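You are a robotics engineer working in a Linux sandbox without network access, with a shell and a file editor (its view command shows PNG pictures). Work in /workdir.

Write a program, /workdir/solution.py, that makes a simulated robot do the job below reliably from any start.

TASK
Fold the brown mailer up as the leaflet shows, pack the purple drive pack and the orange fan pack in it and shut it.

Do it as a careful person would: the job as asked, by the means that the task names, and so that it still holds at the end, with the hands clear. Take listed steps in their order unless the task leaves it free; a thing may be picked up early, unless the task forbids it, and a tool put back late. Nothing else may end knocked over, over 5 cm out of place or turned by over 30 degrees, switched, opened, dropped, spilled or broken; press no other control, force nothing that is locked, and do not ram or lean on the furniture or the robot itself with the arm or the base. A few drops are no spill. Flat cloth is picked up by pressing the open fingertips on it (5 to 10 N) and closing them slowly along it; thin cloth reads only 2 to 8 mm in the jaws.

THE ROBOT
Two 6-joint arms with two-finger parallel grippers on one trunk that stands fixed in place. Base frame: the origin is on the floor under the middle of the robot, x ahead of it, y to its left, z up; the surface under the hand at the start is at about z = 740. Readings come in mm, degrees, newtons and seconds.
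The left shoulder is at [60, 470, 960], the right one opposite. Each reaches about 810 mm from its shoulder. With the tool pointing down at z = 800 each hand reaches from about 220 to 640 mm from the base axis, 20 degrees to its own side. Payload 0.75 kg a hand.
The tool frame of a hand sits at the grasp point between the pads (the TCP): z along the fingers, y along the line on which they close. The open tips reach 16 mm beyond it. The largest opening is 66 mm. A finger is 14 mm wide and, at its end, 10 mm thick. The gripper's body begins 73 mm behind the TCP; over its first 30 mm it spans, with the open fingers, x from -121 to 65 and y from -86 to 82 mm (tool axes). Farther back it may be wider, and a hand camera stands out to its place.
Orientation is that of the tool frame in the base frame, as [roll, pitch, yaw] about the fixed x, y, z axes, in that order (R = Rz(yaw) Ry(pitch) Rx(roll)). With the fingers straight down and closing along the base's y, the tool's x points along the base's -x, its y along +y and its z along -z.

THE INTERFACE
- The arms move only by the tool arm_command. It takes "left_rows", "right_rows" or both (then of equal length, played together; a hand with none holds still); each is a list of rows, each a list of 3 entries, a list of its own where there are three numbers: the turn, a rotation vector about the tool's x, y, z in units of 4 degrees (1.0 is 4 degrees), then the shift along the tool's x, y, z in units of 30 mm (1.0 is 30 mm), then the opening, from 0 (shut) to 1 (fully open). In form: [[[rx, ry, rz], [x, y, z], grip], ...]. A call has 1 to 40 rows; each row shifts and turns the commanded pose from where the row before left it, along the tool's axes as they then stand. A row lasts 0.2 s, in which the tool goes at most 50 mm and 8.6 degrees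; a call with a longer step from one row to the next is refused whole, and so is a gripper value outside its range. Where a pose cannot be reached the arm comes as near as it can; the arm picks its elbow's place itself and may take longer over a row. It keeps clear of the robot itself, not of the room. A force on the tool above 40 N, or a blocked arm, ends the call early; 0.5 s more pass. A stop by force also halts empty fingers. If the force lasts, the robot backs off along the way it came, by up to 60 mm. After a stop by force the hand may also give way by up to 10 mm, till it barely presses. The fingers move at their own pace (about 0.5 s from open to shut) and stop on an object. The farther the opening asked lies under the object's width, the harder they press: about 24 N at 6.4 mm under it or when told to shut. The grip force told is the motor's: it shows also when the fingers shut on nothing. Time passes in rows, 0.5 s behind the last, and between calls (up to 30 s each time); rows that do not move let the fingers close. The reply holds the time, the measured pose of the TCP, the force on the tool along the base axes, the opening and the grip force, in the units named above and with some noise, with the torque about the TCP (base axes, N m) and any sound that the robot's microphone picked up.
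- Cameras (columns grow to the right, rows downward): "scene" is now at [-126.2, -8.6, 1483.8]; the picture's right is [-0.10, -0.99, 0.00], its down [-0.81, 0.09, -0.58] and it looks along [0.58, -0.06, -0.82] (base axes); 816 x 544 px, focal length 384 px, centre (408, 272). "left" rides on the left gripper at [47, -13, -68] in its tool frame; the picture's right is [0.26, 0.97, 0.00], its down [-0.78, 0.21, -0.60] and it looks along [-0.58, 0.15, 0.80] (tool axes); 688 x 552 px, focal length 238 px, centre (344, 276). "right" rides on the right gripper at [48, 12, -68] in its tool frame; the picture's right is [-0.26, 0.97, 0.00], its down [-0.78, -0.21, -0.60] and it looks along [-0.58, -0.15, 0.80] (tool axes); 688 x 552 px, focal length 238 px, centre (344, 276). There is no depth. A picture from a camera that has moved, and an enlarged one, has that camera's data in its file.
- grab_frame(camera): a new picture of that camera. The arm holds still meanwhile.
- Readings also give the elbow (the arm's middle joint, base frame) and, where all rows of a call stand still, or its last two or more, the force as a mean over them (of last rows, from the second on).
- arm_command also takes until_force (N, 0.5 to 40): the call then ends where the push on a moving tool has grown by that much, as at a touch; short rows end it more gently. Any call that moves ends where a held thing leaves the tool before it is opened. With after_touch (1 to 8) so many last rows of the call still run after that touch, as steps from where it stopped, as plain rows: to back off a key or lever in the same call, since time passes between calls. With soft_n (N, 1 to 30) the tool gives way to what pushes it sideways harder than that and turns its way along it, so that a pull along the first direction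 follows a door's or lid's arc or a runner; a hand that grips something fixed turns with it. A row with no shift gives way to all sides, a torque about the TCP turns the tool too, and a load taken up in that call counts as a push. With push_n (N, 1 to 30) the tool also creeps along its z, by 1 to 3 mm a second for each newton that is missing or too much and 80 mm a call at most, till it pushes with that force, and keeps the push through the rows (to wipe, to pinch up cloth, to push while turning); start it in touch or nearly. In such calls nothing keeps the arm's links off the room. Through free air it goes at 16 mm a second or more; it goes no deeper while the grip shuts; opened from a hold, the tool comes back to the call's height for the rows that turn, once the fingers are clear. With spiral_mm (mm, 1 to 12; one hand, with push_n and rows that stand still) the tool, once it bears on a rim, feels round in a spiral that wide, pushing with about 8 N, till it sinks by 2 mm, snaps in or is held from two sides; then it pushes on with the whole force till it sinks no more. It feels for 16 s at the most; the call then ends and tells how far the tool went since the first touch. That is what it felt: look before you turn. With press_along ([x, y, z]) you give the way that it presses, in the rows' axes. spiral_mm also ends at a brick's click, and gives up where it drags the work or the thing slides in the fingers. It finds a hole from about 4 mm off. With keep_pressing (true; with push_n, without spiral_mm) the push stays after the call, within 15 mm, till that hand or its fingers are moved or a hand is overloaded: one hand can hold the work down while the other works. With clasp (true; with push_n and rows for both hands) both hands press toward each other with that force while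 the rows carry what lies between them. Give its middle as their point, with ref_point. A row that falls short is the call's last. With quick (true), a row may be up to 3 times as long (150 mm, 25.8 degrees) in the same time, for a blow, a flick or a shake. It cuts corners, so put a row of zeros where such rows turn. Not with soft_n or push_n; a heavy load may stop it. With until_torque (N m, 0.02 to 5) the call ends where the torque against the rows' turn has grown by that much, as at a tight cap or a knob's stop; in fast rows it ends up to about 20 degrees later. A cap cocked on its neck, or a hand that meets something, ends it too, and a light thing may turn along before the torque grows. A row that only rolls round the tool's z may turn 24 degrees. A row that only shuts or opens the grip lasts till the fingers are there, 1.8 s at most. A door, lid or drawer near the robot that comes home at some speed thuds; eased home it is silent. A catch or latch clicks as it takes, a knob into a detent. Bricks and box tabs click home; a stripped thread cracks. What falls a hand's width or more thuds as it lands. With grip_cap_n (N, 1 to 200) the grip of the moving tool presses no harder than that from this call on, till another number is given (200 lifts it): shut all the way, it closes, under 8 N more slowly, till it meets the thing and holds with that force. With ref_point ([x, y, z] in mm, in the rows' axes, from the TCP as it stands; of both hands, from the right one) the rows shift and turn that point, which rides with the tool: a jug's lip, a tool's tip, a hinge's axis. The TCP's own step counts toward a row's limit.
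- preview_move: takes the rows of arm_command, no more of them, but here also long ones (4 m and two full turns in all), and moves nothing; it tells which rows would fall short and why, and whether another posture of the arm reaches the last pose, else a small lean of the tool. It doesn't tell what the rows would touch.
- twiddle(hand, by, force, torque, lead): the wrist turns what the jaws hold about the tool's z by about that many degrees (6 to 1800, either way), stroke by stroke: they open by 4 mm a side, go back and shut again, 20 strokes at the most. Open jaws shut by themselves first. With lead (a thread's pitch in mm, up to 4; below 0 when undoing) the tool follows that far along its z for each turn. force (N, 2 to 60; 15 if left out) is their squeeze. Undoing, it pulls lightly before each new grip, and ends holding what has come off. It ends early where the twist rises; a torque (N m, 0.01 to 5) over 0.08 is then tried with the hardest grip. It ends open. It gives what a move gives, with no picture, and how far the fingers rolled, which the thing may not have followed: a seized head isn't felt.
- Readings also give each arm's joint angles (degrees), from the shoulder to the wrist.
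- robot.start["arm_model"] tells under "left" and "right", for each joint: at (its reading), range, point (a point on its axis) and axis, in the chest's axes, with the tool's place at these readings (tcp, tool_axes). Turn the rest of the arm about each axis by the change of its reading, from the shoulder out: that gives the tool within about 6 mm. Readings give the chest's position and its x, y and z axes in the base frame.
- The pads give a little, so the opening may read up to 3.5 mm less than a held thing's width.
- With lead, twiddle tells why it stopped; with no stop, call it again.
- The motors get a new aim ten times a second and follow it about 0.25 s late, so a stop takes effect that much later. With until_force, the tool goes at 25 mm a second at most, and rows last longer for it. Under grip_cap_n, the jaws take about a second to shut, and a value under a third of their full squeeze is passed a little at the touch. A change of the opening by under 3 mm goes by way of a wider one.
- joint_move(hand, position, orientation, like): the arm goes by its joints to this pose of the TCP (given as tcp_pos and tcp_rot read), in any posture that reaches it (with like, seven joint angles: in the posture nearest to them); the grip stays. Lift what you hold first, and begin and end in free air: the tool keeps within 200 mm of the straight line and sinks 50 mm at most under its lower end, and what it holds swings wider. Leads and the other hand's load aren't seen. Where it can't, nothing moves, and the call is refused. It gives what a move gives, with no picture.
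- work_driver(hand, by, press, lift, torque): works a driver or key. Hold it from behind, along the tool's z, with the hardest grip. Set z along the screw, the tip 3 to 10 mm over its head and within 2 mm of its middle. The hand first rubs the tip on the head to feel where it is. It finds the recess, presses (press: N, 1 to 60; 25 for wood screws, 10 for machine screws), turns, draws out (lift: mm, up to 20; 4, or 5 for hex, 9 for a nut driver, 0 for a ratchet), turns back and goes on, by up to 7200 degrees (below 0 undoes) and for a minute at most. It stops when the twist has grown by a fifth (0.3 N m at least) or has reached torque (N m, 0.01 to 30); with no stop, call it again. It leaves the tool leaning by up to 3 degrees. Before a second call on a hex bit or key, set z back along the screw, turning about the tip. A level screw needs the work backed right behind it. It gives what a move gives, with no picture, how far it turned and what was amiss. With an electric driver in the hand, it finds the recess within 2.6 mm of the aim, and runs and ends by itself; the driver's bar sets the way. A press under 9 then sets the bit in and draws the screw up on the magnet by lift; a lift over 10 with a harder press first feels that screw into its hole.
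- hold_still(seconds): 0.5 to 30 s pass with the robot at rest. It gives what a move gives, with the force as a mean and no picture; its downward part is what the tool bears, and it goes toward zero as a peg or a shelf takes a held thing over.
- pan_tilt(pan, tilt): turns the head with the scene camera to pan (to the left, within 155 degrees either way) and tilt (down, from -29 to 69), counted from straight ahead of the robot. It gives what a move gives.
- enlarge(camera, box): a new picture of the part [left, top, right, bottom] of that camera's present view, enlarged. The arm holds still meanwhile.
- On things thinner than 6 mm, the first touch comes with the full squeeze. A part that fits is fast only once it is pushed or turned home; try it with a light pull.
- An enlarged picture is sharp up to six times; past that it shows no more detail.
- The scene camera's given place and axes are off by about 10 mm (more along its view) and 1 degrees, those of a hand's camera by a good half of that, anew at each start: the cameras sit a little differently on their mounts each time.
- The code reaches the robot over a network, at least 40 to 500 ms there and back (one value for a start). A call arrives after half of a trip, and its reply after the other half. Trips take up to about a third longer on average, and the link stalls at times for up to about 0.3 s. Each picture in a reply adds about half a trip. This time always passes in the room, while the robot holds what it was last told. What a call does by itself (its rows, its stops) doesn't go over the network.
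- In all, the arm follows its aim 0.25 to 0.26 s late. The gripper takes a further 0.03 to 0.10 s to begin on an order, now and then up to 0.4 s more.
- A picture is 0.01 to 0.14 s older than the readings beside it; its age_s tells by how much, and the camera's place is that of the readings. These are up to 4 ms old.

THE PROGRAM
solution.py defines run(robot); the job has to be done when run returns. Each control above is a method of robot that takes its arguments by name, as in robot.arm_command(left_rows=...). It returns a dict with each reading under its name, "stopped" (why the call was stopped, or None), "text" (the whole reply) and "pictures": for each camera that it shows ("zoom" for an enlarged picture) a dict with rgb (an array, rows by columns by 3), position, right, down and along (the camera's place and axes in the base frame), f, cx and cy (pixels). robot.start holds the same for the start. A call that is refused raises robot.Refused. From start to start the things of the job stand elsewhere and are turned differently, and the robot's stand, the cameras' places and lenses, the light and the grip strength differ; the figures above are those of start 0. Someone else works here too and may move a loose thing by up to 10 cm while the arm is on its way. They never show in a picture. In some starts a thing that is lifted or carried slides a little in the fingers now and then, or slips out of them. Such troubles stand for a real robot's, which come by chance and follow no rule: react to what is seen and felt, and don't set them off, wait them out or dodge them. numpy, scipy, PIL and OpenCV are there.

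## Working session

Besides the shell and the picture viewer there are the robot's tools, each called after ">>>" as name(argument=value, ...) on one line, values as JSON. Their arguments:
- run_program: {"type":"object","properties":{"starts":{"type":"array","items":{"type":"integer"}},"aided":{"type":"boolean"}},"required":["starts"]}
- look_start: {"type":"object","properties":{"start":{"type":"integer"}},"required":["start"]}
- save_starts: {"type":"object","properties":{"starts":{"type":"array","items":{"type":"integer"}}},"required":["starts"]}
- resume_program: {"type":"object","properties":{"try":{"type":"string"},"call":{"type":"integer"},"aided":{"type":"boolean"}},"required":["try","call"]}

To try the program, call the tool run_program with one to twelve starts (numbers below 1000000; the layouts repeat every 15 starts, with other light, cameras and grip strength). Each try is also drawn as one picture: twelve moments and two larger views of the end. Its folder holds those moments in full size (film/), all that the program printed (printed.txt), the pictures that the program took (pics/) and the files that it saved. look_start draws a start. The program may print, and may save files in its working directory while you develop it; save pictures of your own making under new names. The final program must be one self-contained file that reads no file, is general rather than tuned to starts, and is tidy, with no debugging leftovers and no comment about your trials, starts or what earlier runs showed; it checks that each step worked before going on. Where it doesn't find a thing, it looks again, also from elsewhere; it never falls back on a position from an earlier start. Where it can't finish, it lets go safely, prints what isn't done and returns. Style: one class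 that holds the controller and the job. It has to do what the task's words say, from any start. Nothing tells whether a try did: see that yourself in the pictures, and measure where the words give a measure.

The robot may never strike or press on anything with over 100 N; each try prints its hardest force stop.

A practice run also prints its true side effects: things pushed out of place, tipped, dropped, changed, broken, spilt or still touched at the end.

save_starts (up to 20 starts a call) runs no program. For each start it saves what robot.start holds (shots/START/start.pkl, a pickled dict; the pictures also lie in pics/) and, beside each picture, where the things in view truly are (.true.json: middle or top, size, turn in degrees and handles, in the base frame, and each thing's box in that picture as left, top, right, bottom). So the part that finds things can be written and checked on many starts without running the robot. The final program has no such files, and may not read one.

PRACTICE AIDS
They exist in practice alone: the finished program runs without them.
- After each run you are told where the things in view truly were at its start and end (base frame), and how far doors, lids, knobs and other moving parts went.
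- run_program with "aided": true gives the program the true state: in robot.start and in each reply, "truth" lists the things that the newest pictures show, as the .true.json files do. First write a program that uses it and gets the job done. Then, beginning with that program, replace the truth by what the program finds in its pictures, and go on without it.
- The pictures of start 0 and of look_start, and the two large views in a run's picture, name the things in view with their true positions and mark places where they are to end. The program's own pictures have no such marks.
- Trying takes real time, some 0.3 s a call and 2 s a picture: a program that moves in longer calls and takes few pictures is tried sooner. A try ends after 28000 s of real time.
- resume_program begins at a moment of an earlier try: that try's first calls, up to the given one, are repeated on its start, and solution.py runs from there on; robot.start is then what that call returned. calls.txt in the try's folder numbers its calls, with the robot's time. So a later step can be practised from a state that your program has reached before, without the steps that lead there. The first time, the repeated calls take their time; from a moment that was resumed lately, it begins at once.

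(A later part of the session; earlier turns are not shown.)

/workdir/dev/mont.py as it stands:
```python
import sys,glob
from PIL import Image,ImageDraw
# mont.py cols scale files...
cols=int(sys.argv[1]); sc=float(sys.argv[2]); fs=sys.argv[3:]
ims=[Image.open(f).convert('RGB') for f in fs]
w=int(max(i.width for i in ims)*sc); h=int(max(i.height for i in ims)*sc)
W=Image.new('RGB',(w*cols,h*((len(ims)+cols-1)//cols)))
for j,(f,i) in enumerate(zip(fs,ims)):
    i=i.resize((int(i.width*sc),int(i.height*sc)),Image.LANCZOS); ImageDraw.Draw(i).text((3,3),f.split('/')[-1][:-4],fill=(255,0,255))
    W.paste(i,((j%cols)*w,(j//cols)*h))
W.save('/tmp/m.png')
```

View /tmp/m.png

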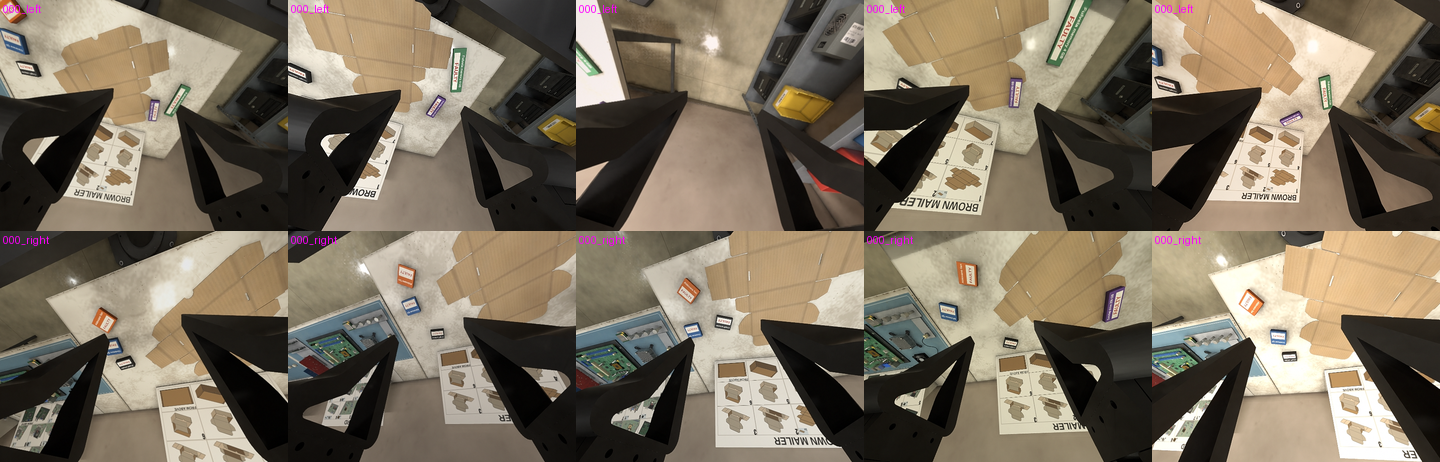

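```bash
cd /workdir; ls; wc -l src/* dev/*
```

```text
dev
pics
runs
shots
solution.py
src
start0
   88 src/a_head.py
   37 src/b_kin.py
   61 src/c_model.py
  184 src/d_vision.py
   32 dev/collect.py
   18 dev/id.py
   27 dev/kin.py
    2 dev/last.sh
   24 dev/lay.py
   82 dev/lib0.py
  178 dev/lib1.py
    4 dev/mk.sh
   11 dev/mont.py
   21 dev/off.py
    4 dev/rect.py
  773 total
```

```bash
cd /workdir; cat src/a_head.py src/b_kin.py src/c_model.py
```

```text
"""Fold a roll-end mailer from its flat blank, pack two packs in it and shut it.

Places are in the mailer's frame unless said otherwise: the origin lies on the table under the middle of its
floor, u points to the lid, v to the left and z up. A hand's place is that of its fingertips. Units: mm, degrees, N.
"""
import cv2
import numpy as np
from scipy.spatial.transform import Rotation

HANDS = ('left', 'right')
SIDE = {'left': 1, 'right': -1}
OTHER = {'left': 'right', 'right': 'left'}
TABLE = 740.0
TIP = 16.0
JAWS = 66.0
U, V, Z = np.eye(3)

# Joints from the shoulder out: limits, and how far the motors' aim must lead for weight, friction and each N m.
LOW = np.array([-174, -103, 3, -174, -104, -174.0])
HIGH = np.array([174, 69, 177, 174, 125, 174.0])
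SAG = np.array([0, -1.15, -0.32, 0, 0, 0])
FRICTION = np.array([0.22, 1.0, 0.53, 0.3, 0.38, 0.37])
GIVE = np.array([0.2, 0.28, 0.23, 1.1, 0.5, 1.1])

# Where each unknown lies in the estimator's state.
POSE, FOLDS, HEAD = slice(0, 3), slice(3, 18), slice(18, 24)
OFFSET = {'left': slice(24, 30), 'right': slice(30, 36)}
PLAY = {'left': slice(36, 42), 'right': slice(42, 48)}
MOUNT = {'left': slice(48, 54), 'right': slice(54, 60)}


def vec(*values):
    return np.array(values, float)


def sin(a):
    return np.sin(np.radians(a))


def cos(a):
    return np.cos(np.radians(a))


def turn(axis, angle=None):
    """Rotation about an axis, or by a rotation vector."""
    return Rotation.from_rotvec(np.multiply(axis, 1.0 if angle is None else angle), degrees=True).as_matrix()


def rotvec(rotation):
    return Rotation.from_matrix(rotation).as_rotvec(degrees=True)


def down(azimuth, tilt, roll=0):
    """Fingers down, their tips swung toward the azimuth; at roll 0 they close level, with the camera below."""
    return turn(Z, azimuth) @ turn(V, 180 - tilt) @ turn(Z, roll)


def blank():
    """The panels as they lie flat: parent, the way that each points, and its outline from hinge end to hinge end."""
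    def both(half):
        return half + [(u, -v) for u, v in half[::-1]]

    panels = {
        'floor': (None, U, both([(-48.5, 95.7), (48.5, 95.7)])),
        'front': ('floor', -U, both([(-48.5, 93.5), (-104.3, 93.5), (-104.3, 11), (-96.5, 7.8), (-93.3, 0.1)])),
        'back': ('floor', U, both([(48.5, 93.5), (104.4, 93.5)])),
        'lid': ('back', U, both([(104.4, 87.5), (199.1, 87.5)])),
        'tuck': ('lid', U, both([(199.1, 83), (229, 83), (237.3, 81.4), (244.2, 76.8), (248.7, 69.8), (250.3, 61.5)]))}
    ear = [(50.3, 93.5), (50.3, 133.8), (54, 137.3), (86, 137.3), (101, 112.2), (102.8, 93.5)]
    for hand, s in SIDE.items():
        for name, parent, outline in (
                ('front ear', 'front', [(-u, v) for u, v in ear]),
                ('back ear', 'back', ear),
                ('outer', 'floor', [(-49.1, 95.7), (-49.1, 151.7), (49.1, 151.7), (49.1, 95.7)]),
                ('top', hand + ' outer', [(-46.2, 151.7), (-46, 156.4), (46, 156.4), (46.2, 151.7)]),
                ('inner', hand + ' top', [(-46, 156.4), (-43.1, 210.4), (-10, 210.4), (-8.5, 212.3), (8.5, 212.3),
                                          (10, 210.4), (43.1, 210.4), (46, 156.4)]),
                ('wing', 'lid', [(106, 87.5), (109, 98.5), (116, 110), (127, 121.3), (146, 134.4), (177.5, 134.4),
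                                 (194, 87.5)])):
            panels[f'{hand} {name}'] = (parent, s * V, [(u, s * v) for u, v in outline])
    return panels


class Failed(Exception):
    """A step that did not work."""


class MailerJob:

    # ---------------------------------------------------------------- arm geometry

    @staticmethod
    def forward(hand, q):
        """TCP, tool axes, and a point and an axis of each joint, in the base frame."""
        s = SIDE[hand]
        p, R, points, axes = vec(60, 470 * s, 960), np.eye(3), [], []
        for axis, angle, link in ((-s * Z, q[0], (0, 0, 0)), (V, q[1], (59.55, 0, 300)), (V, q[2] - 90, (300, 0, 0)),
                                  (-s * U, q[3], (0, 0, 0)), (V, q[4], (0, 0, 0)), (-s * U, q[5], (199.8, 0, 0))):
            points.append(p)
            axes.append(R @ axis)
            R = R @ turn(axis, angle)
            p = p + R @ link
        return p, np.c_[-R[:, 2], R[:, 1], R[:, 0]], np.array(points), np.array(axes)

    @staticmethod
    def inverse(hand, p, R):
        """Joint angles for a pose of the TCP, or None beyond the reach."""
        s = SIDE[hand]
        w = p - 199.8 * R[:, 2] - (60, 470 * s, 960)
        d, upper, fore = np.linalg.norm(w), np.hypot(59.55, 300), 300
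        if d >= upper + fore:
            return None
        waist, rise, a, b = np.degrees([np.arctan2(w[1], w[0]), np.arcsin(w[2] / d),
                                        np.arccos((upper ** 2 + d * d - fore ** 2) / (2 * upper * d)),
                                        np.arccos((fore ** 2 + d * d - upper ** 2) / (2 * fore * d))])
        shoulder = 90 - rise - a - np.degrees(np.arctan2(59.55, 300))
        wrist = (turn(Z, waist) @ turn(V, b - rise)).T @ np.c_[R[:, 2], R[:, 1], -R[:, 0]]
        e = Rotation.from_matrix(wrist).as_euler('XYX', degrees=True)
        return vec(-s * waist, shoulder, b - rise + 90 - shoulder, -s * e[0], e[1], -s * e[2])

    def read_pose(self, hand):
        return vec(*self.reading[hand + '_tcp_pos']), Rotation.from_euler('xyz', self.reading[hand + '_tcp_rot'], degrees=True).as_matrix()

    def joints(self, hand):
        return self.inverse(hand, *self.read_pose(hand))

    # ---------------------------------------------------------------- the mailer's model

    def build_model(self):
        """Hinges, convex outlines, and points along all edges and creases."""
        self.panels = blank()
        self.names = list(self.panels)
        self.hinges, self.hulls, rows = [], [], []
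        self.carries = np.eye(len(self.names), dtype=bool)
        outlines = [np.float32(panel[2]) for panel in self.panels.values()]
        for k, (parent, way, _) in enumerate(self.panels.values()):
            line = outlines[k]
            self.hinges.append((vec(*line[0], 1), np.cross(way, Z)))
            if parent:
                self.carries[:, k] |= self.carries[:, self.names.index(parent)]
            hull = cv2.convexHull(line)[:, 0].astype(float)
            along = np.roll(hull, -1, 0) - hull
            normals = np.c_[along[:, 1], -along[:, 0]] / np.linalg.norm(along, axis=1)[:, None]
            self.hulls.append((normals, (normals * hull).sum(1)))
            sense = np.sign(cv2.contourArea(line, oriented=True))
            for i, (a, b) in enumerate(zip(line, np.roll(line, -1, 0))):
                length = np.linalg.norm(b - a)
                tangent = sense * (b - a) / length
                n = int(length / 4)
                for point in a + np.outer((np.arange(n) + 0.5) / max(n, 1), b - a):
                    crease = i == len(line) - 1
                    shared = any(cv2.pointPolygonTest(o, point.tolist(), True) > -0.3
                                 for j, o in enumerate(outlines) if j != k)
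                    if parent and (crease or not shared):
                        rows.append((k, crease, *point, 1, *tangent, 0))
        rows = np.array(rows, float)
        self.owner, self.crease = rows[:, 0].astype(int), rows[:, 1] > 0
        self.flat, self.tangents = rows[:, 2:5], rows[:, 5:8]

    def index(self, name):
        return 2 + self.names.index(name)

    def angle(self, name):
        return self.x[self.index(name)]

    def placed(self, x):
        """Rotation and shift that take each panel from the flat blank to the base frame."""
        Rs, ts = [turn(Z, x[2])], [vec(x[0], x[1], TABLE)]
        for k in range(1, len(self.names)):
            j = self.names.index(self.panels[self.names[k]][0])
            point, axis = self.hinges[k]
            R = turn(axis, x[2 + k])
            Rs.append(Rs[j] @ R)
            ts.append(ts[j] + Rs[j] @ (point - R @ point))
        return np.array(Rs), np.array(ts)

    def hits(self, Rs, ts, eye, points):
        """For each ray from the eye and each panel: how far beyond the ray's point it is met, or inf."""
        result = np.full((len(points), len(Rs)), np.inf)
        reach = np.linalg.norm(points - eye, axis=1)
        for k, (normals, limits) in enumerate(self.hulls):
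            origin, rays = Rs[k].T @ (eye - ts[k]), (points - eye) @ Rs[k]
            share = (1 - origin[2]) / (rays[:, 2] + 1e-12)
            inside = ((origin[:2] + share[:, None] * rays[:, :2]) @ normals.T <= limits + 0.7).all(1) & (share > 0)
            result[inside, k] = ((share - 1) * reach)[inside]
        return result
```

```bash
cd /workdir; cat src/d_vision.py dev/off.py /tmp/t1.py
```

```text
    # ---------------------------------------------------------------- seeing

    def start_estimate(self):
        """The mailer's pose and folds, and the errors of cameras and joints, are estimated together."""
        self.x, spread = np.zeros(60), np.zeros(60)
        spread[HEAD] = 8, 8, 14, 1, 1, 1
        self.mounts = {}
        for hand in HANDS:
            spread[OFFSET[hand]] = 1, 1, 1, 2, 2, 2
            spread[MOUNT[hand]] = 4, 4, 7, 0.6, 0.6, 0.6
            p, R = self.read_pose(hand)
            eye, axes = self.given_camera(self.reading['pictures'][hand])
            self.mounts[hand] = R.T @ (eye - p), R.T @ axes
        self.P = np.diag(spread ** 2)

    def doubt(self, where, spread, value=None):
        """Widen the estimate of some unknowns; with a value, start them afresh."""
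        i = np.atleast_1d(np.arange(len(self.x))[where])
        if value is not None:
            self.x[i] = value
            self.P[i, :] = self.P[:, i] = 0
        self.P[i, i] += np.square(spread)

    @staticmethod
    def given_camera(picture):
        axes = np.c_[picture['right'], picture['down'], picture['along']]
        return vec(*picture['position']), Rotation.from_matrix(axes).as_matrix()

    def camera(self, view, x):
        """The camera's true place and axes, and the twist by which each unknown moves it."""
        spin, shift = np.zeros((len(x), 3)), np.zeros((len(x), 3))
        name = view['camera']
        if name == 'scene':
            own, (eye, axes) = HEAD, self.given_camera(view)
        else:
            own = MOUNT[name]
            p, R, points, joints = self.forward(name, view['joints'] + x[OFFSET[name]] + x[PLAY[name]])
            eye, axes = p + R @ self.mounts[name][0], R @ self.mounts[name][1]
            spin[OFFSET[name]] = spin[PLAY[name]] = np.radians(joints)
            shift[OFFSET[name]] = shift[PLAY[name]] = np.cross(points, np.radians(joints))
        eye = eye + axes @ x[own][:3]
        spin[own][3:] = np.radians(axes.T)
        shift[own] = np.r_[axes.T, np.cross(eye, np.radians(axes.T))]
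        return eye, axes @ turn(x[own][3:]), spin, shift

    @staticmethod
    def project(view, eye, axes, points):
        local = (points - eye) @ axes
        depth = np.maximum(local[..., 2], 1)
        return view['f'] * local[..., :2] / depth[..., None] + (view['cx'] - 0.5, view['cy'] - 0.5), depth

    @staticmethod
    def sample(image, pixels):
        return cv2.remap(image, np.float32(pixels), None, cv2.INTER_LINEAR, borderMode=cv2.BORDER_CONSTANT)

    def prepare(self, picture, camera):
        """Adds a picture's brownness, log brightness and freedom from the robot's dark parts."""
        view = dict(picture, camera=camera, joints=self.joints(camera) if camera in HANDS else None)
        rgb = cv2.GaussianBlur(np.float32(picture['rgb']), (0, 0), 0.8) + 8
        brown, light = np.log(rgb[..., 0] / rgb[..., 2]), np.log(rgb.mean(2))
        dark = np.uint8(light < np.percentile(light, 95) - 1.15)
        dark = cv2.dilate(cv2.morphologyEx(dark, cv2.MORPH_OPEN, np.ones((7, 7))), np.ones((5, 5)))
        view['layers'] = np.dstack([brown, light, 1 - np.float32(dark)])
        return view

    def edges(self, view, x):
        """The model's edge points that the camera should see, and how they move in the picture with the unknowns."""
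        Rs, ts = self.placed(x)
        eye, axes, spin, shift = self.camera(view, x)
        R = Rs[self.owner]
        points = np.einsum('nij,nj->ni', R, self.flat) + ts[self.owner]
        rays = (points - eye) / np.linalg.norm(points - eye, axis=1)[:, None]
        facing = (R[:, :, 2] * rays).sum(1)
        points = points - R[:, :, 2] * np.clip(facing / 0.15, -1, 1)[:, None]
        tangents = np.einsum('nij,nj->ni', R, self.tangents)
        across = np.cross(tangents, rays)
        slant = np.linalg.norm(across, axis=1)
        across *= (np.sign((across * np.cross(tangents, R[:, :, 2])).sum(1)) / (slant + 1e-9))[:, None]
        pixels, depth = self.project(view, eye, axes, points)
        height, width = view['rgb'].shape[:2]
        keep = (depth > 25) & (slant > 0.3) & (np.abs(pixels - (width / 2, height / 2)) < (width / 2 - 4, height / 2 - 4)).all(1)
        keep &= ~self.crease | (np.abs(x[2 + self.owner]) > 30)
        keep = np.flatnonzero(keep)
        keep = keep[self.hits(Rs, ts, eye, points[keep]).min(1) > -4]
        points, pixels, depth, across, owner = points[keep], pixels[keep], depth[keep], across[keep], self.owner[keep]
        behind = self.hits(Rs, ts, eye, points + 3 * across).min(1)
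        along = self.project(view, eye, axes, points + tangents[keep])[0] - pixels
        along /= np.linalg.norm(along, axis=1)[:, None]
        normals = along[:, ::-1] * (1, -1)
        normals *= np.sign((normals * (self.project(view, eye, axes, points + across)[0] - pixels)).sum(1))[:, None]
        centred = (pixels - (view['cx'] - 0.5, view['cy'] - 0.5)) / view['f']
        slope = np.c_[normals, -(normals * centred).sum(1)] @ axes.T * (view['f'] / depth)[:, None]
        spin, shift = -spin, -shift
        shift[:2] = U, V
        pivots = np.array([ts[0]] + [Rs[k] @ self.hinges[k][0] + ts[k] for k in range(1, len(Rs))])
        spin[2:18] = np.radians([Z] + [Rs[k] @ self.hinges[k][1] for k in range(1, len(Rs))])
        shift[2:18] = np.cross(pivots, spin[2:18])
        jacobian = slope @ shift.T + np.cross(points, slope) @ spin.T
        jacobian[:, 2:18] *= self.carries[:, owner].T
        slit = (np.abs(behind) < 5) & (np.abs(x[2 + owner]) < 10) & ~self.crease[keep]
        return dict(pixels=pixels, normals=normals, along=along, jacobian=jacobian, owner=owner, keep=keep,
                    outline=np.isinf(behind), scale=view['f'] / depth, weight=slant[keep] * ~slit)

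    def strengths(self, view, edges, reach):
        """How much the picture looks like each edge, pixel by pixel across it, and where it can be seen."""
        steps = np.arange(-reach - 4, reach + 5)
        lines = edges['pixels'][:, None] + steps[:, None] * edges['normals'][:, None]
        profile = np.mean([self.sample(view['layers'], lines + k * edges['along'][:, None]) for k in (-2, 0, 2)], 0)

        def at(*offsets):
            return np.mean([profile[:, 4 + k:4 + k + 2 * reach + 1] for k in offsets], 0)

        inner, outer = at(-3, -2, -1), at(1, 2, 3)
        step = inner - outer
        free = at(-4, -2, 0, 2, 4)[..., 2] > 0.98
        outline = np.clip(step[..., 0] / 0.26, 0, 1.3) * (step[..., 0] < 0.65)
        line = np.minimum(at(-4, -3)[..., 1], at(3, 4)[..., 1]) - at(-1, 0, 1)[..., 1]
        inside = np.tanh(np.maximum(np.abs(step[..., 1]), 1.5 * line) / 0.2) * 0.9
        return np.where(edges['outline'][:, None], outline, inside) * free, free

    def support(self, view, x, slack=1.5):
        """For each panel, how much of its edge the picture bears out, and how much of it is in view."""
        edges = self.edges(view, x)
        if len(edges['owner']) < 2:
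            return np.zeros((2, len(self.names)))
        strength, free = self.strengths(view, edges, 8)
        near = np.exp(-0.5 * (np.arange(-8, 9) / (1 + slack * edges['scale'][:, None])) ** 2)
        seen = edges['weight'] * free[:, 8] * np.where(edges['outline'], 1, 0.6)
        found = np.minimum(strength * near, 1).max(1)
        return np.array([np.bincount(edges['owner'], w, len(self.names)) for w in (found * seen, seen)])

    def fit(self, view, commit=True):
        """Updates the estimate from one picture; returns the share of the edges in view that were found."""
        x, P = self.x.copy(), self.P
        edges = self.edges(view, x)
        if len(edges['owner']) < 15:
            return 0.0
        x += self.search(view, edges)
        for slack in (3.0, 2.0, 1.4, 1.0, 1.0):
            edges = self.edges(view, x)
            if len(edges['owner']) < 15:
                return 0.0
            strength, free = self.strengths(view, edges, 12)
            width = 0.8 + slack * edges['scale']
            steps = np.arange(-12, 13)
            vote = strength ** 4 * np.exp(-0.5 * (steps / width[:, None]) ** 2)
            vote *= np.abs(steps - steps[vote.argmax(1)][:, None]) <= 2
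            sure = vote.max(1) / (vote.max(1) + 0.08) * edges['weight']
            peak = strength ** 4 * (vote > 0)
            miss = (peak * steps).sum(1) / (peak.sum(1) + 1e-9)
            weight = sure / (1 + np.where(edges['outline'], 1.0, 2.5) * edges['scale']) ** 2
            H = edges['jacobian']
            gain = np.linalg.solve(np.eye(len(x)) + P @ (H.T * weight) @ H, P)
            x = self.x + gain @ (H.T * weight) @ (miss + H @ (x - self.x))
        found, seen = self.support(view, x).sum(1)
        self.debug = edges, miss, sure, free
        share = found / (seen + 4)
        if commit and share > 0.4:
            self.x, self.P = x, (gain + gain.T) / 2
        return share

    def search(self, view, edges):
        """A coarse step of the unknowns that lays the edges on the picture's, by sampling the likely ones."""
        values, vectors = np.linalg.eigh(self.P)
        root = vectors * np.sqrt(np.maximum(values, 0))
        modes, sizes, back = np.linalg.svd(edges['jacobian'] @ root, full_matrices=False)
        n = max(1, min(10, int((sizes > 0.7 * np.sqrt(len(modes))).sum())))
        moves = modes[:, :n] * sizes[:n]
        reach = int(np.clip(3 * np.linalg.norm(moves, axis=1).max(), 8, 90))
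        strength, free = self.strengths(view, edges, reach)
        strength = np.float32(np.where(free, np.minimum(strength, 1), 0.25))
        weight = edges['weight'] * np.where(edges['outline'], 1, 0.5)
        mean, spread, rows = np.zeros(n), 1.3 * np.eye(n), np.arange(len(moves))
        for blur in np.geomspace(max(reach / 10, 2), 1.5, 7):
            size = 2 * int(blur) + 1
            soft = cv2.GaussianBlur(cv2.dilate(strength, np.ones((1, size))), (2 * size + 1, 1), blur / 2)
            tries = np.vstack([mean, mean + self.random.standard_normal((700, n)) @ spread])
            cells = np.clip(np.rint(tries @ moves.T).astype(int) + reach, 0, 2 * reach)
            order = np.argsort(1.5 * (tries ** 2).sum(1) - soft[rows, cells] @ weight)
            best = tries[order[:30]]
            mean = best[:10].mean(0)
            spread = 1.2 * np.linalg.cholesky(np.cov(best.T).reshape(n, n) + 1e-4 * np.eye(n)).T
        return root @ back[:n].T @ mean
import sys,glob,pickle,time,numpy as np,cv2
np.set_printoptions(precision=1,suppress=True,linewidth=200)
src=''.join(open(f).read() for f in sorted(glob.glob('/workdir/src/*.py')))
open('/tmp/job_src.py','w').write(src); exec(compile(src,'/tmp/job_src.py','exec'))
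def new(start):
    j=MailerJob.__new__(MailerJob); j.reading=dict(start); j.random=np.random.default_rng(0); j.build_model(); j.start_estimate(); return j
def draw(j,view,x=None,x0=None,txt=''):
    im=np.ascontiguousarray(view['rgb']).copy(); im[view['layers'][...,2]<.5,2]=90
    if x0 is not None:
        for p in j.edges(view,x0)['pixels']: cv2.circle(im,tuple(np.rint(p).astype(int)),1,(0,0,255),-1)
    e=j.edges(view,j.x if x is None else x)
    if len(e['pixels'])>1:
        s,f=j.strengths(view,e,8)
        for p,o,k,w in zip(e['pixels'],e['outline'],s[:,6:11].max(1),e['weight']):
            if w>0: cv2.circle(im,tuple(np.rint(p).astype(int)),2 if k>.5 else 1,((0,200,0) if o else (0,220,255)) if k>.5 else (255,0,0),-1)
    cv2.putText(im,txt,(5,im.shape[0]-10),0,.8,(255,255,0),2); return im
def sheet(ims,cols=3,sc=.6,f='/tmp/m.png'):
    w=int(816*sc); h=int(552*sc); W=np.zeros((h*((len(ims)+cols-1)//cols),w*cols,3),'u1')
    for i,im in enumerate(ims):
        im=cv2.resize(im,None,fx=sc,fy=sc,interpolation=cv2.INTER_AREA)[:h,:w]; W[i//cols*h:i//cols*h+im.shape[0],i%cols*w:i%cols*w+im.shape[1]]=im
    cv2.imwrite(f,W[:,:,::-1])
exec(open('/workdir/dev/off.py').read())
R='/workdir/runs/021_start8/'
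D=pickle.load(open(R+'data.pkl','rb')); j=new(pickle.load(open(R+'start.pkl','rb')))
j.doubt(POSE,(.3,.3,.3),(330,-57,-2))
ims=[]
for i,d in enumerate(D):
    j.reading=d['r']; v=j.prepare(d['pic'],d['cam']); h=d['cam']
    if h!='scene': j.doubt(PLAY[h],(.5,.5,.5,1.2,1.2,1.2),0)
    x0=j.x.copy(); t=time.time(); s=j.fit(v); t=time.time()-t
    e,miss,sure,free=j.debug
    if h=='scene': print(i,h,f'{s:.2f} {t:.2f}s',j.x[HEAD],'rms',np.sqrt((sure*(miss/e['scale'])**2).sum()/sure.sum()).round(2))
    else:
        q=v['joints']; dq=j.x[OFFSET[h]]+j.x[PLAY[h]]; p0,R0=j.forward(h,q)[:2]; p1,R1=j.forward(h,q+dq)[:2]
        print(i,h[0],d['tag'][:12],f'{s:.2f} n{sure.sum():.0f}','rms',np.sqrt((sure*(miss/e['scale'])**2).sum()/sure.sum()).round(2),'dq',dq,'tip',p1+16*R1[:,2]-p0-16*R0[:,2],'q',q.round().astype(int))
    if i in(1,2,3,6,9,12,18,24,40): ims.append(draw(j,v,None,x0,str(i)))
print(j.x[48:]); sheet(ims)
```

```bash
cd /workdir; cat dev/lib1.py dev/mk.sh dev/last.sh; cat dev/kin.py
```

```text
import numpy as np, json, pickle
from scipy.spatial.transform import Rotation as Rot
np.set_printoptions(precision=1,suppress=True,linewidth=160)
def rpy(a): return Rot.from_euler('xyz',a,degrees=True).as_matrix()
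def unit(v): v=np.array(v,float); return v/np.linalg.norm(v)
def frame(z,y):
    z=unit(z); y=np.array(y,float); y=unit(y-z*(y@z)); return np.c_[np.cross(y,z),y,z]
def rv(R): return Rot.from_matrix(R).as_rotvec(degrees=True)
def rot(ax,a): return Rot.from_rotvec(unit(ax)*a,degrees=True).as_matrix()
def sd(a): return np.sin(np.radians(a))
def cd(a): return np.cos(np.radians(a))
SHORT={'front wall':'F','back wall':'B','lid':'lid','tuck flap':'tuck'}
for sn,sl in(('left','L'),('right','R')):
    for n,k in(('front ear','fe'),('back ear','be'),('outer wall','o'),('wall top','t'),('inner wall','i'),('lid wing','w')): SHORT[sn+' '+n]=sl+k
LOG=open('log.txt','w')
def log(*a): print(*a,file=LOG,flush=True)
REC=[]
BIAS=np.array([0,-1.15,-.32,0,0,0]); FRIC=np.array([.22,1.0,.53,.3,.38,.37])
COMP=np.array([.2,.28,.23,1.1,.5,1.1])
HANDS=('left','right')
class Stop(Exception): pass
def boxes(h,g):
    c=-13 if h=='left' else 13; w=g*33
    B=[(-22,27,-80,80,-98,-73),(-42,18,-23,23,-135,-95),(-121,-70,-22,22,-138,-95),(-75,-40,-22,22,-135,-112),(25,64,c-13,c+13,-92,-68),(-30,30,-30,30,-230,-135)]
    for x,y,z0,z1 in((8,11,-2,16),(14,16,-20,-2),(21,22,-38,-20),(28,27,-73,-38)): B+=[(-x,x,w,w+y,z0,z1),(-x,x,-w-y,-w,z0,z1)]
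    B=np.array(B,float); return B[:,::2],B[:,1::2]
GR=np.array([(a,b,c) for a in np.linspace(0,1,3) for b in np.linspace(0,1,7) for c in np.linspace(0,1,3)])
def clearance(P,G):
    d=1e9
    for a,b in(HANDS,HANDS[::-1]):
        lo,hi=boxes(a,G[a]); X=(lo[:,None]+GR*(hi-lo)[:,None]).reshape(-1,3); X=(X@P[a][1].T+P[a][0]-P[b][0])@P[b][1]
        lo,hi=boxes(b,G[b]); d=min(d,np.linalg.norm(np.maximum(0,np.maximum(lo[:,None]-X,X-hi[:,None])),axis=2).min())
    return d
class Bot:
    """Poses are of the closed fingertips (16 mm beyond the TCP), in the mailer frame."""
    def __init__(s,robot,sync=True):
        s.robot=robot; s.r=robot.start
        s.cmd={h:s.pose(h) for h in HANDS}
        s.grip={h:float(np.clip(s.r[h+'_gripper_width']/66,0,1)) for h in HANDS}
        s.force={h:np.zeros(3) for h in HANDS}; s.off={h:np.zeros(3) for h in HANDS}
        s.r=robot.grab_frame(camera='scene'); s.cam=s.r['pictures']['scene']
        s.O=np.array([350,0,740.]); s.M=np.eye(3); s.locate()
        s.want={h:s.pose(h) for h in HANDS}
    @property
    def r(s): return s._r
    @r.setter
    def r(s,v): s._r={**getattr(s,'_r',{}),**v}
    def jump(s,h,p,R):
        p,R=s.tow(h,p,R); s.want[h]=(p,R); s.force[h]=np.zeros(3)
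        q=ik(h,p,R)+BIAS; p,R,_=fk(h,q)
        s.r=s.robot.joint_move(hand=h,position=list(p),orientation=list(Rot.from_matrix(R).as_euler('xyz',degrees=True)),like=list(np.insert(q,2,0)))
        s.cmd[h]=(p,R); s.show([h])
    def locate(s):
        for t in s.r.get('truth',[]):
            if t['name']=='brown mailer':
                s.O=np.array([t['centre'][0],t['centre'][1],740.]); s.M=rot([0,0,1],t['yaw']+90)
    def pose(s,h): return np.array(s.r[h+'_tcp_pos'],float),rpy(s.r[h+'_tcp_rot'])
    def q(s,h): return ik(h,*s.pose(h))
    def tom(s,h,p,R): return s.M.T@(p+16*R[:,2]-s.O+s.off[h]),s.M.T@R
    def tow(s,h,p,R): R=s.M@R; return s.O+s.M@np.array(p,float)-16*R[:,2]-s.off[h],R
    def tip(s,h): return s.tom(h,*s.pose(h))
    def aim(s,h): return s.tom(h,*s.want[h])
    def go(s,step=25,n=None,left=None,right=None,quiet=False,ff=1.,**kw):
        """left/right: list of (p,R,g,F) waypoints or a single one"""
        W={h:(w if isinstance(w,list) else [w]) for h,w in(('left',left),('right',right)) if w is not None}
        K=max(len(w) for w in W.values()); path={h:[] for h in W}
        for k in range(K):
            T={}; m=1
            for h,w in W.items():
                t=tuple(w[min(k,len(w)-1)])+(None,)*4; p0,R0=s.aim(h)
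                T[h]=(p0,R0,p0 if t[0] is None else np.array(t[0],float),R0 if t[1] is None else t[1],s.grip[h] if t[2] is None else t[2],s.force[h] if t[3] is None else s.M@np.array(t[3],float))
                m=max(m,np.linalg.norm(T[h][2]-p0)/step,np.linalg.norm(rv(R0.T@T[h][3]))/6.5)
            m=n or int(np.ceil(m-1e-6))
            for h,(p0,R0,p,R,g,F) in T.items():
                w=rv(R0.T@R)
                for i in range(1,m+1):
                    P=s.tow(h,p0+(p-p0)*i/m,R0@Rot.from_rotvec(w*i/m,degrees=True).as_matrix())
                    path[h].append((P,g,s.force[h]+(F-s.force[h])*i/m))
                s.want[h]=P; s.grip[h]=g; s.force[h]=F
        rows={h:[] for h in W}
        cl=[clearance({h:path[h][i][0] if h in W else s.want[h] for h in HANDS},s.grip) for i in range(len(path[next(iter(W))]))]
        if min(cl)<15: log('  CLEAR',np.round(cl).astype(int))
        if min(cl)<2: raise Stop('hands would meet')
        for h in W:
            qp=s.q(h); pa=path[h]+[path[h][-1]]*2; sg=np.zeros(6)
            for i,(P,g,F) in enumerate(pa):
                q=ik(h,*P)
                if q is None: raise Stop(f'{h} cannot reach {s.tom(h,*P)[0]}')
                if (q<LO).any() or (q>HI).any(): raise Stop(f'{h} limit {q}')
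                if i<len(pa)-2: sg=np.clip(sg+(q-qp)/.08,-1,1)
                if i==len(pa)-1: sg=sg*0
                qp=q; J=fk(h,q)[2]
                tau=J[:3].T@F/1000+J[3:].T@np.cross(16*P[1][:,2],F)/1000
                p,R,_=fk(h,q+BIAS+ff*FRIC*sg+COMP*tau)
                p0,R0=s.cmd[h]; w=rv(R0.T@R); d=R0.T@(p-p0)
                k=min(1,8.5/max(np.linalg.norm(w),1e-9)); w=w*k; d=d*min(1,49/max(np.linalg.norm(d),1e-9))
                rows[h].append([list(w/4),list(d/30),float(g)]); s.cmd[h]=(p0+R0@d,R0@Rot.from_rotvec(w,degrees=True).as_matrix())
        N=len(next(iter(rows.values())))
        for a in range(0,N,40):
            s.r=s.robot.arm_command(**{h+'_rows':r[a:a+40] for h,r in rows.items()},**kw)
            if s.r['stopped']:
                s.show(W); raise Stop(s.r['stopped'])
        if not quiet: s.show(W)
        return s.r
    def show(s,hs):
        REC.append(({h:(s.cmd[h][0].copy(),s.cmd[h][1].copy()) for h in s.cmd},{k:v for k,v in s.r.items() if k!='pictures'},list(hs))); pickle.dump(REC,open('rec.pkl','wb'))
        for h in hs:
            p,R=s.tip(h); pc,Rc=s.aim(h)
            log(f"#{s.robot.n} {h[0]}",pc,'e',p-pc,'F',np.round(s.M.T@np.array(s.r[h+'_contact_force'])).astype(int),'w',s.r[h+'_gripper_width'],(s.r['stopped'] or '')[:80],*[l for l in s.r['text'].split('\n') if 'sound' in l or 'heard' in l or 'short' in l])
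        s.state()
    def state(s):
        import copy
        s.ncall=s.robot.n; d={k:v for k,v in s.__dict__.items() if k not in('robot','_r')}; d['cam']={k:v for k,v in s.cam.items() if k!='rgb'}; d['_r']={k:v for k,v in s.r.items() if k not in('pictures','arm_model','truth','text')}
        CK[s.ncall]=copy.deepcopy(d); pickle.dump(CK,open('ck.pkl','wb'))
        o=[]
        for t in s.r.get('truth',[]):
            if t['name']=='brown mailer': o.insert(0,f"base{np.round(s.M.T@(np.array(t['centre'])-s.O)).astype(int)} {t['yaw']:.0f} t{t['tilt']}")
            elif 'now' in t and abs(t['now'])>0.5: o.append(f"{SHORT[t['name'][13:]]}={t['now']:.0f}")
        o=' '.join(o[:1]+sorted(o[1:]))
        if o!=getattr(s,'last',None): log('     ',o)
        s.last=o
    def zoom(s,p=(30,0,30),half=170):
        c=s.cam
        d=s.O+s.M@np.array(p,float)-c['position']; z=d@c['along']
        u=c['cx']+c['f']*(d@c['right'])/z; v=c['cy']+c['f']*(d@c['down'])/z; w=c['f']*half/z
        s.r=s.robot.enlarge(camera='scene',box=[int(u-w*1.5),int(v-w),int(u+w*1.5),int(v+w)])
        log('  zoom'); s.state()
    def see(s,h):
        s.r=s.robot.grab_frame(camera=h); log('  see',h); s.state()
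    def near(s,h,y=0,w=60):
        s.r=s.robot.enlarge(camera=h,box=[int(355+y-w*1.25),int(225-w),int(355+y+w*1.25),int(225+w)] if h=='left' else [int(333+y-w*1.25),int(225-w),int(333+y+w*1.25),int(225+w)]); s.state()
    def wait(s,t): s.r=s.robot.hold_still(seconds=t); s.state()
    def touch(s,h,z0=0,F=4):
        """Go down in small steps till the hand stops following; sets the z offset."""
        p=s.aim(h)[0]
        for i in range(12):
            zp=s.tip(h)[0][2]; p=p-[0,0,2.5]; s.go(**{h:(p,)},quiet=True); z=s.tip(h)[0][2]
            if zp-z<1.0 and z-p[2]>2.5: break
        log('touch',h,z,'steps',i)
        s.off[h][2]+=z0-z; p[2]=z0
        s.go(**{h:(p,None,None,[0,0,-F])},ff=0)
def down(az,tilt,roll=0):
    """Tool pointing down, leaning so that the fingers point toward azimuth az; roll 0: closing line horizontal, camera box on the far/upper side."""
    d=np.array([cd(az),sd(az),0]); z=d*sd(tilt)-np.array([0,0,cd(tilt)])
    return frame(z,[-sd(az),cd(az),0])@rot([0,0,1],roll)
class Counted:
    def __init__(s,robot): s._r=robot; s.start=robot.start; s.Refused=robot.Refused; s.n=0
    def __getattr__(s,k):
        def f(**kw): s.n+=1; return getattr(s._r,k)(**kw)
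        return f
CK={}
def run(robot):
    robot=Counted(robot)
    if 'RESUME' in globals():
        import base64
        b=Bot.__new__(Bot); b.__dict__.update(pickle.loads(base64.b64decode(RESUME))); b.robot=robot; robot.n=b.ncall; b.r=robot.start
    else: b=Bot(robot)
    try: job(b)
    except Stop as e: log('STOP',e)
def V(*a): return np.array(a,float)
def hold(b,h,p,R,F=15):
    b.go(**{h:(V(*p,15),R)}); b.touch(h,2,F)

def lift(b,h,c,az,Rr,roll,holder,gap=4,lead=10,push=6,side=0):
    """c: point on hinge; az: outward azimuth. Returns pose(a,r,tilt) for the leading corner."""
    d=V(cd(az),sd(az),0); c=V(*c,0); Z=V(0,0,1)
    Rt=lambda t: rot(d,side)@down(az+180,t,roll)
    b.go(**{h:(c+d*(Rr+lead+gap)+12*Z,Rt(-6))}); b.touch(h,0,6)
    b.go(**{holder:(b.tip(holder)[0]+d*(gap+8),None,None,6*d-15*Z)},step=2,quiet=True)
    b.go(**{holder:(None,None,None,3*d-15*Z)},ff=0,quiet=True)
    p=b.tip(h)[0]; c=p-d*(Rr+lead); c[2]=0
    def arc(a,r=Rr,t=25,F=(0,0,0)): return (c+d*r*cd(a)+Z*r*sd(a)+lead*(d*cd(t)-Z*sd(t)),Rt(t),None,F)
    b.go(**{h:[arc(a,Rr,-6,-push*cd(a)*d+1*Z) for a in(7,14,21,28,35)]},step=3)
    b.go(**{h:[arc(46,Rr-2,15,-3*d),arc(55,Rr-8,25,-d)]},step=4)
    b.go(**{h:[arc(68,Rr-13),arc(85,Rr-15)]},step=5)
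    return arc
def layout(b): return tuple(int(round(x)) for x in b.O[:2])
def up(b,h,dz=30): b.go(**{h:(b.aim(h)[0]+V(0,0,dz),None,None,[0,0,0])},quiet=True)
cd /workdir; cat dev/kin.py dev/lib1.py > solution.py; cat >> solution.py
if [ -n "$1" ]; then python3 -c "
import pickle,base64
print('RESUME=',repr(base64.b64encode(pickle.dumps(pickle.load(open('runs/$1/ck.pkl','rb'))[$2])).decode()))" >> solution.py; fi
# last.sh START [cols scale firstPic]
R=$(ls -d /workdir/runs/*_start$1 | tail -1); cat $R/log.txt | grep -v '^  zoom\|^  see' | cut -c1-${W:-200} | tail -${T:-200}; tail -5 $R/printed.txt; python3 2>/dev/null /workdir/dev/mont.py ${2:-3} ${3:-.6} $(ls $R/pics/*.png | tail -n +${4:-5}); date
import numpy as np
from scipy.spatial.transform import Rotation as Rot
LO=np.array([-175,-104,2,-175,-105,-175.]); HI=np.array([175,70,178,175,126,175.])
def rotm(ax,a): return Rot.from_rotvec(np.array(ax,float)*a,degrees=True).as_matrix()
def fk(h,q):
    s=1 if h=='right' else -1
    p=np.array([60,-470.*s,960]); P=[];A=[]
    R=rotm([0,0,1],s*q[0]); P.append(p);A.append(np.array([0,0,s*1.]))
    P.append(p);A.append(R[:,1]); R=R@rotm([0,1,0],q[1]); p=p+R@[59.55,0,300]
    P.append(p);A.append(R[:,1]); R=R@rotm([0,1,0],q[2]-90); p=p+R@[300,0,0]
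    P.append(p);A.append(s*R[:,0]); R=R@rotm([1,0,0],s*q[3])
    P.append(p);A.append(R[:,1]); R=R@rotm([0,1,0],q[4])
    P.append(p);A.append(s*R[:,0]); R=R@rotm([1,0,0],s*q[5]); p=p+R@[199.8,0,0]
    T=np.c_[-R[:,2],R[:,1],R[:,0]]
    J=np.array([np.r_[np.cross(a,p-o),a] for a,o in zip(A,P)]).T
    return p,T,J
def ik(h,p,T,flip=False):
    s=1 if h=='right' else -1
    w=p-199.8*T[:,2]-[60,-470.*s,960]
    q0=np.degrees(np.arctan2(w[1],w[0])); r=np.hypot(w[0],w[1]); d=np.hypot(r,w[2]); a=np.hypot(59.55,300); b=300
    if d>a+b: return None
    el=np.degrees(np.arctan2(w[2],r)); A=np.degrees(np.arccos((a*a+d*d-b*b)/(2*a*d))); B=np.degrees(np.arccos((b*b+d*d-a*a)/(2*b*d)))
    q1=90-(el+A)-np.degrees(np.arctan2(59.55,300)); pitch=B-el; q2=pitch+90-q1
    R=(rotm([0,0,1],q0)@rotm([0,1,0],pitch)).T@np.c_[T[:,2],T[:,1],-T[:,0]]
    e=Rot.from_matrix(R).as_euler('XYX',degrees=True)
    if flip: e=np.array([(e[0]+360)%360-180,-e[1],(e[2]+360)%360-180])
    return np.array([s*q0,q1,q2,s*e[0],e[1],s*e[2]])
```

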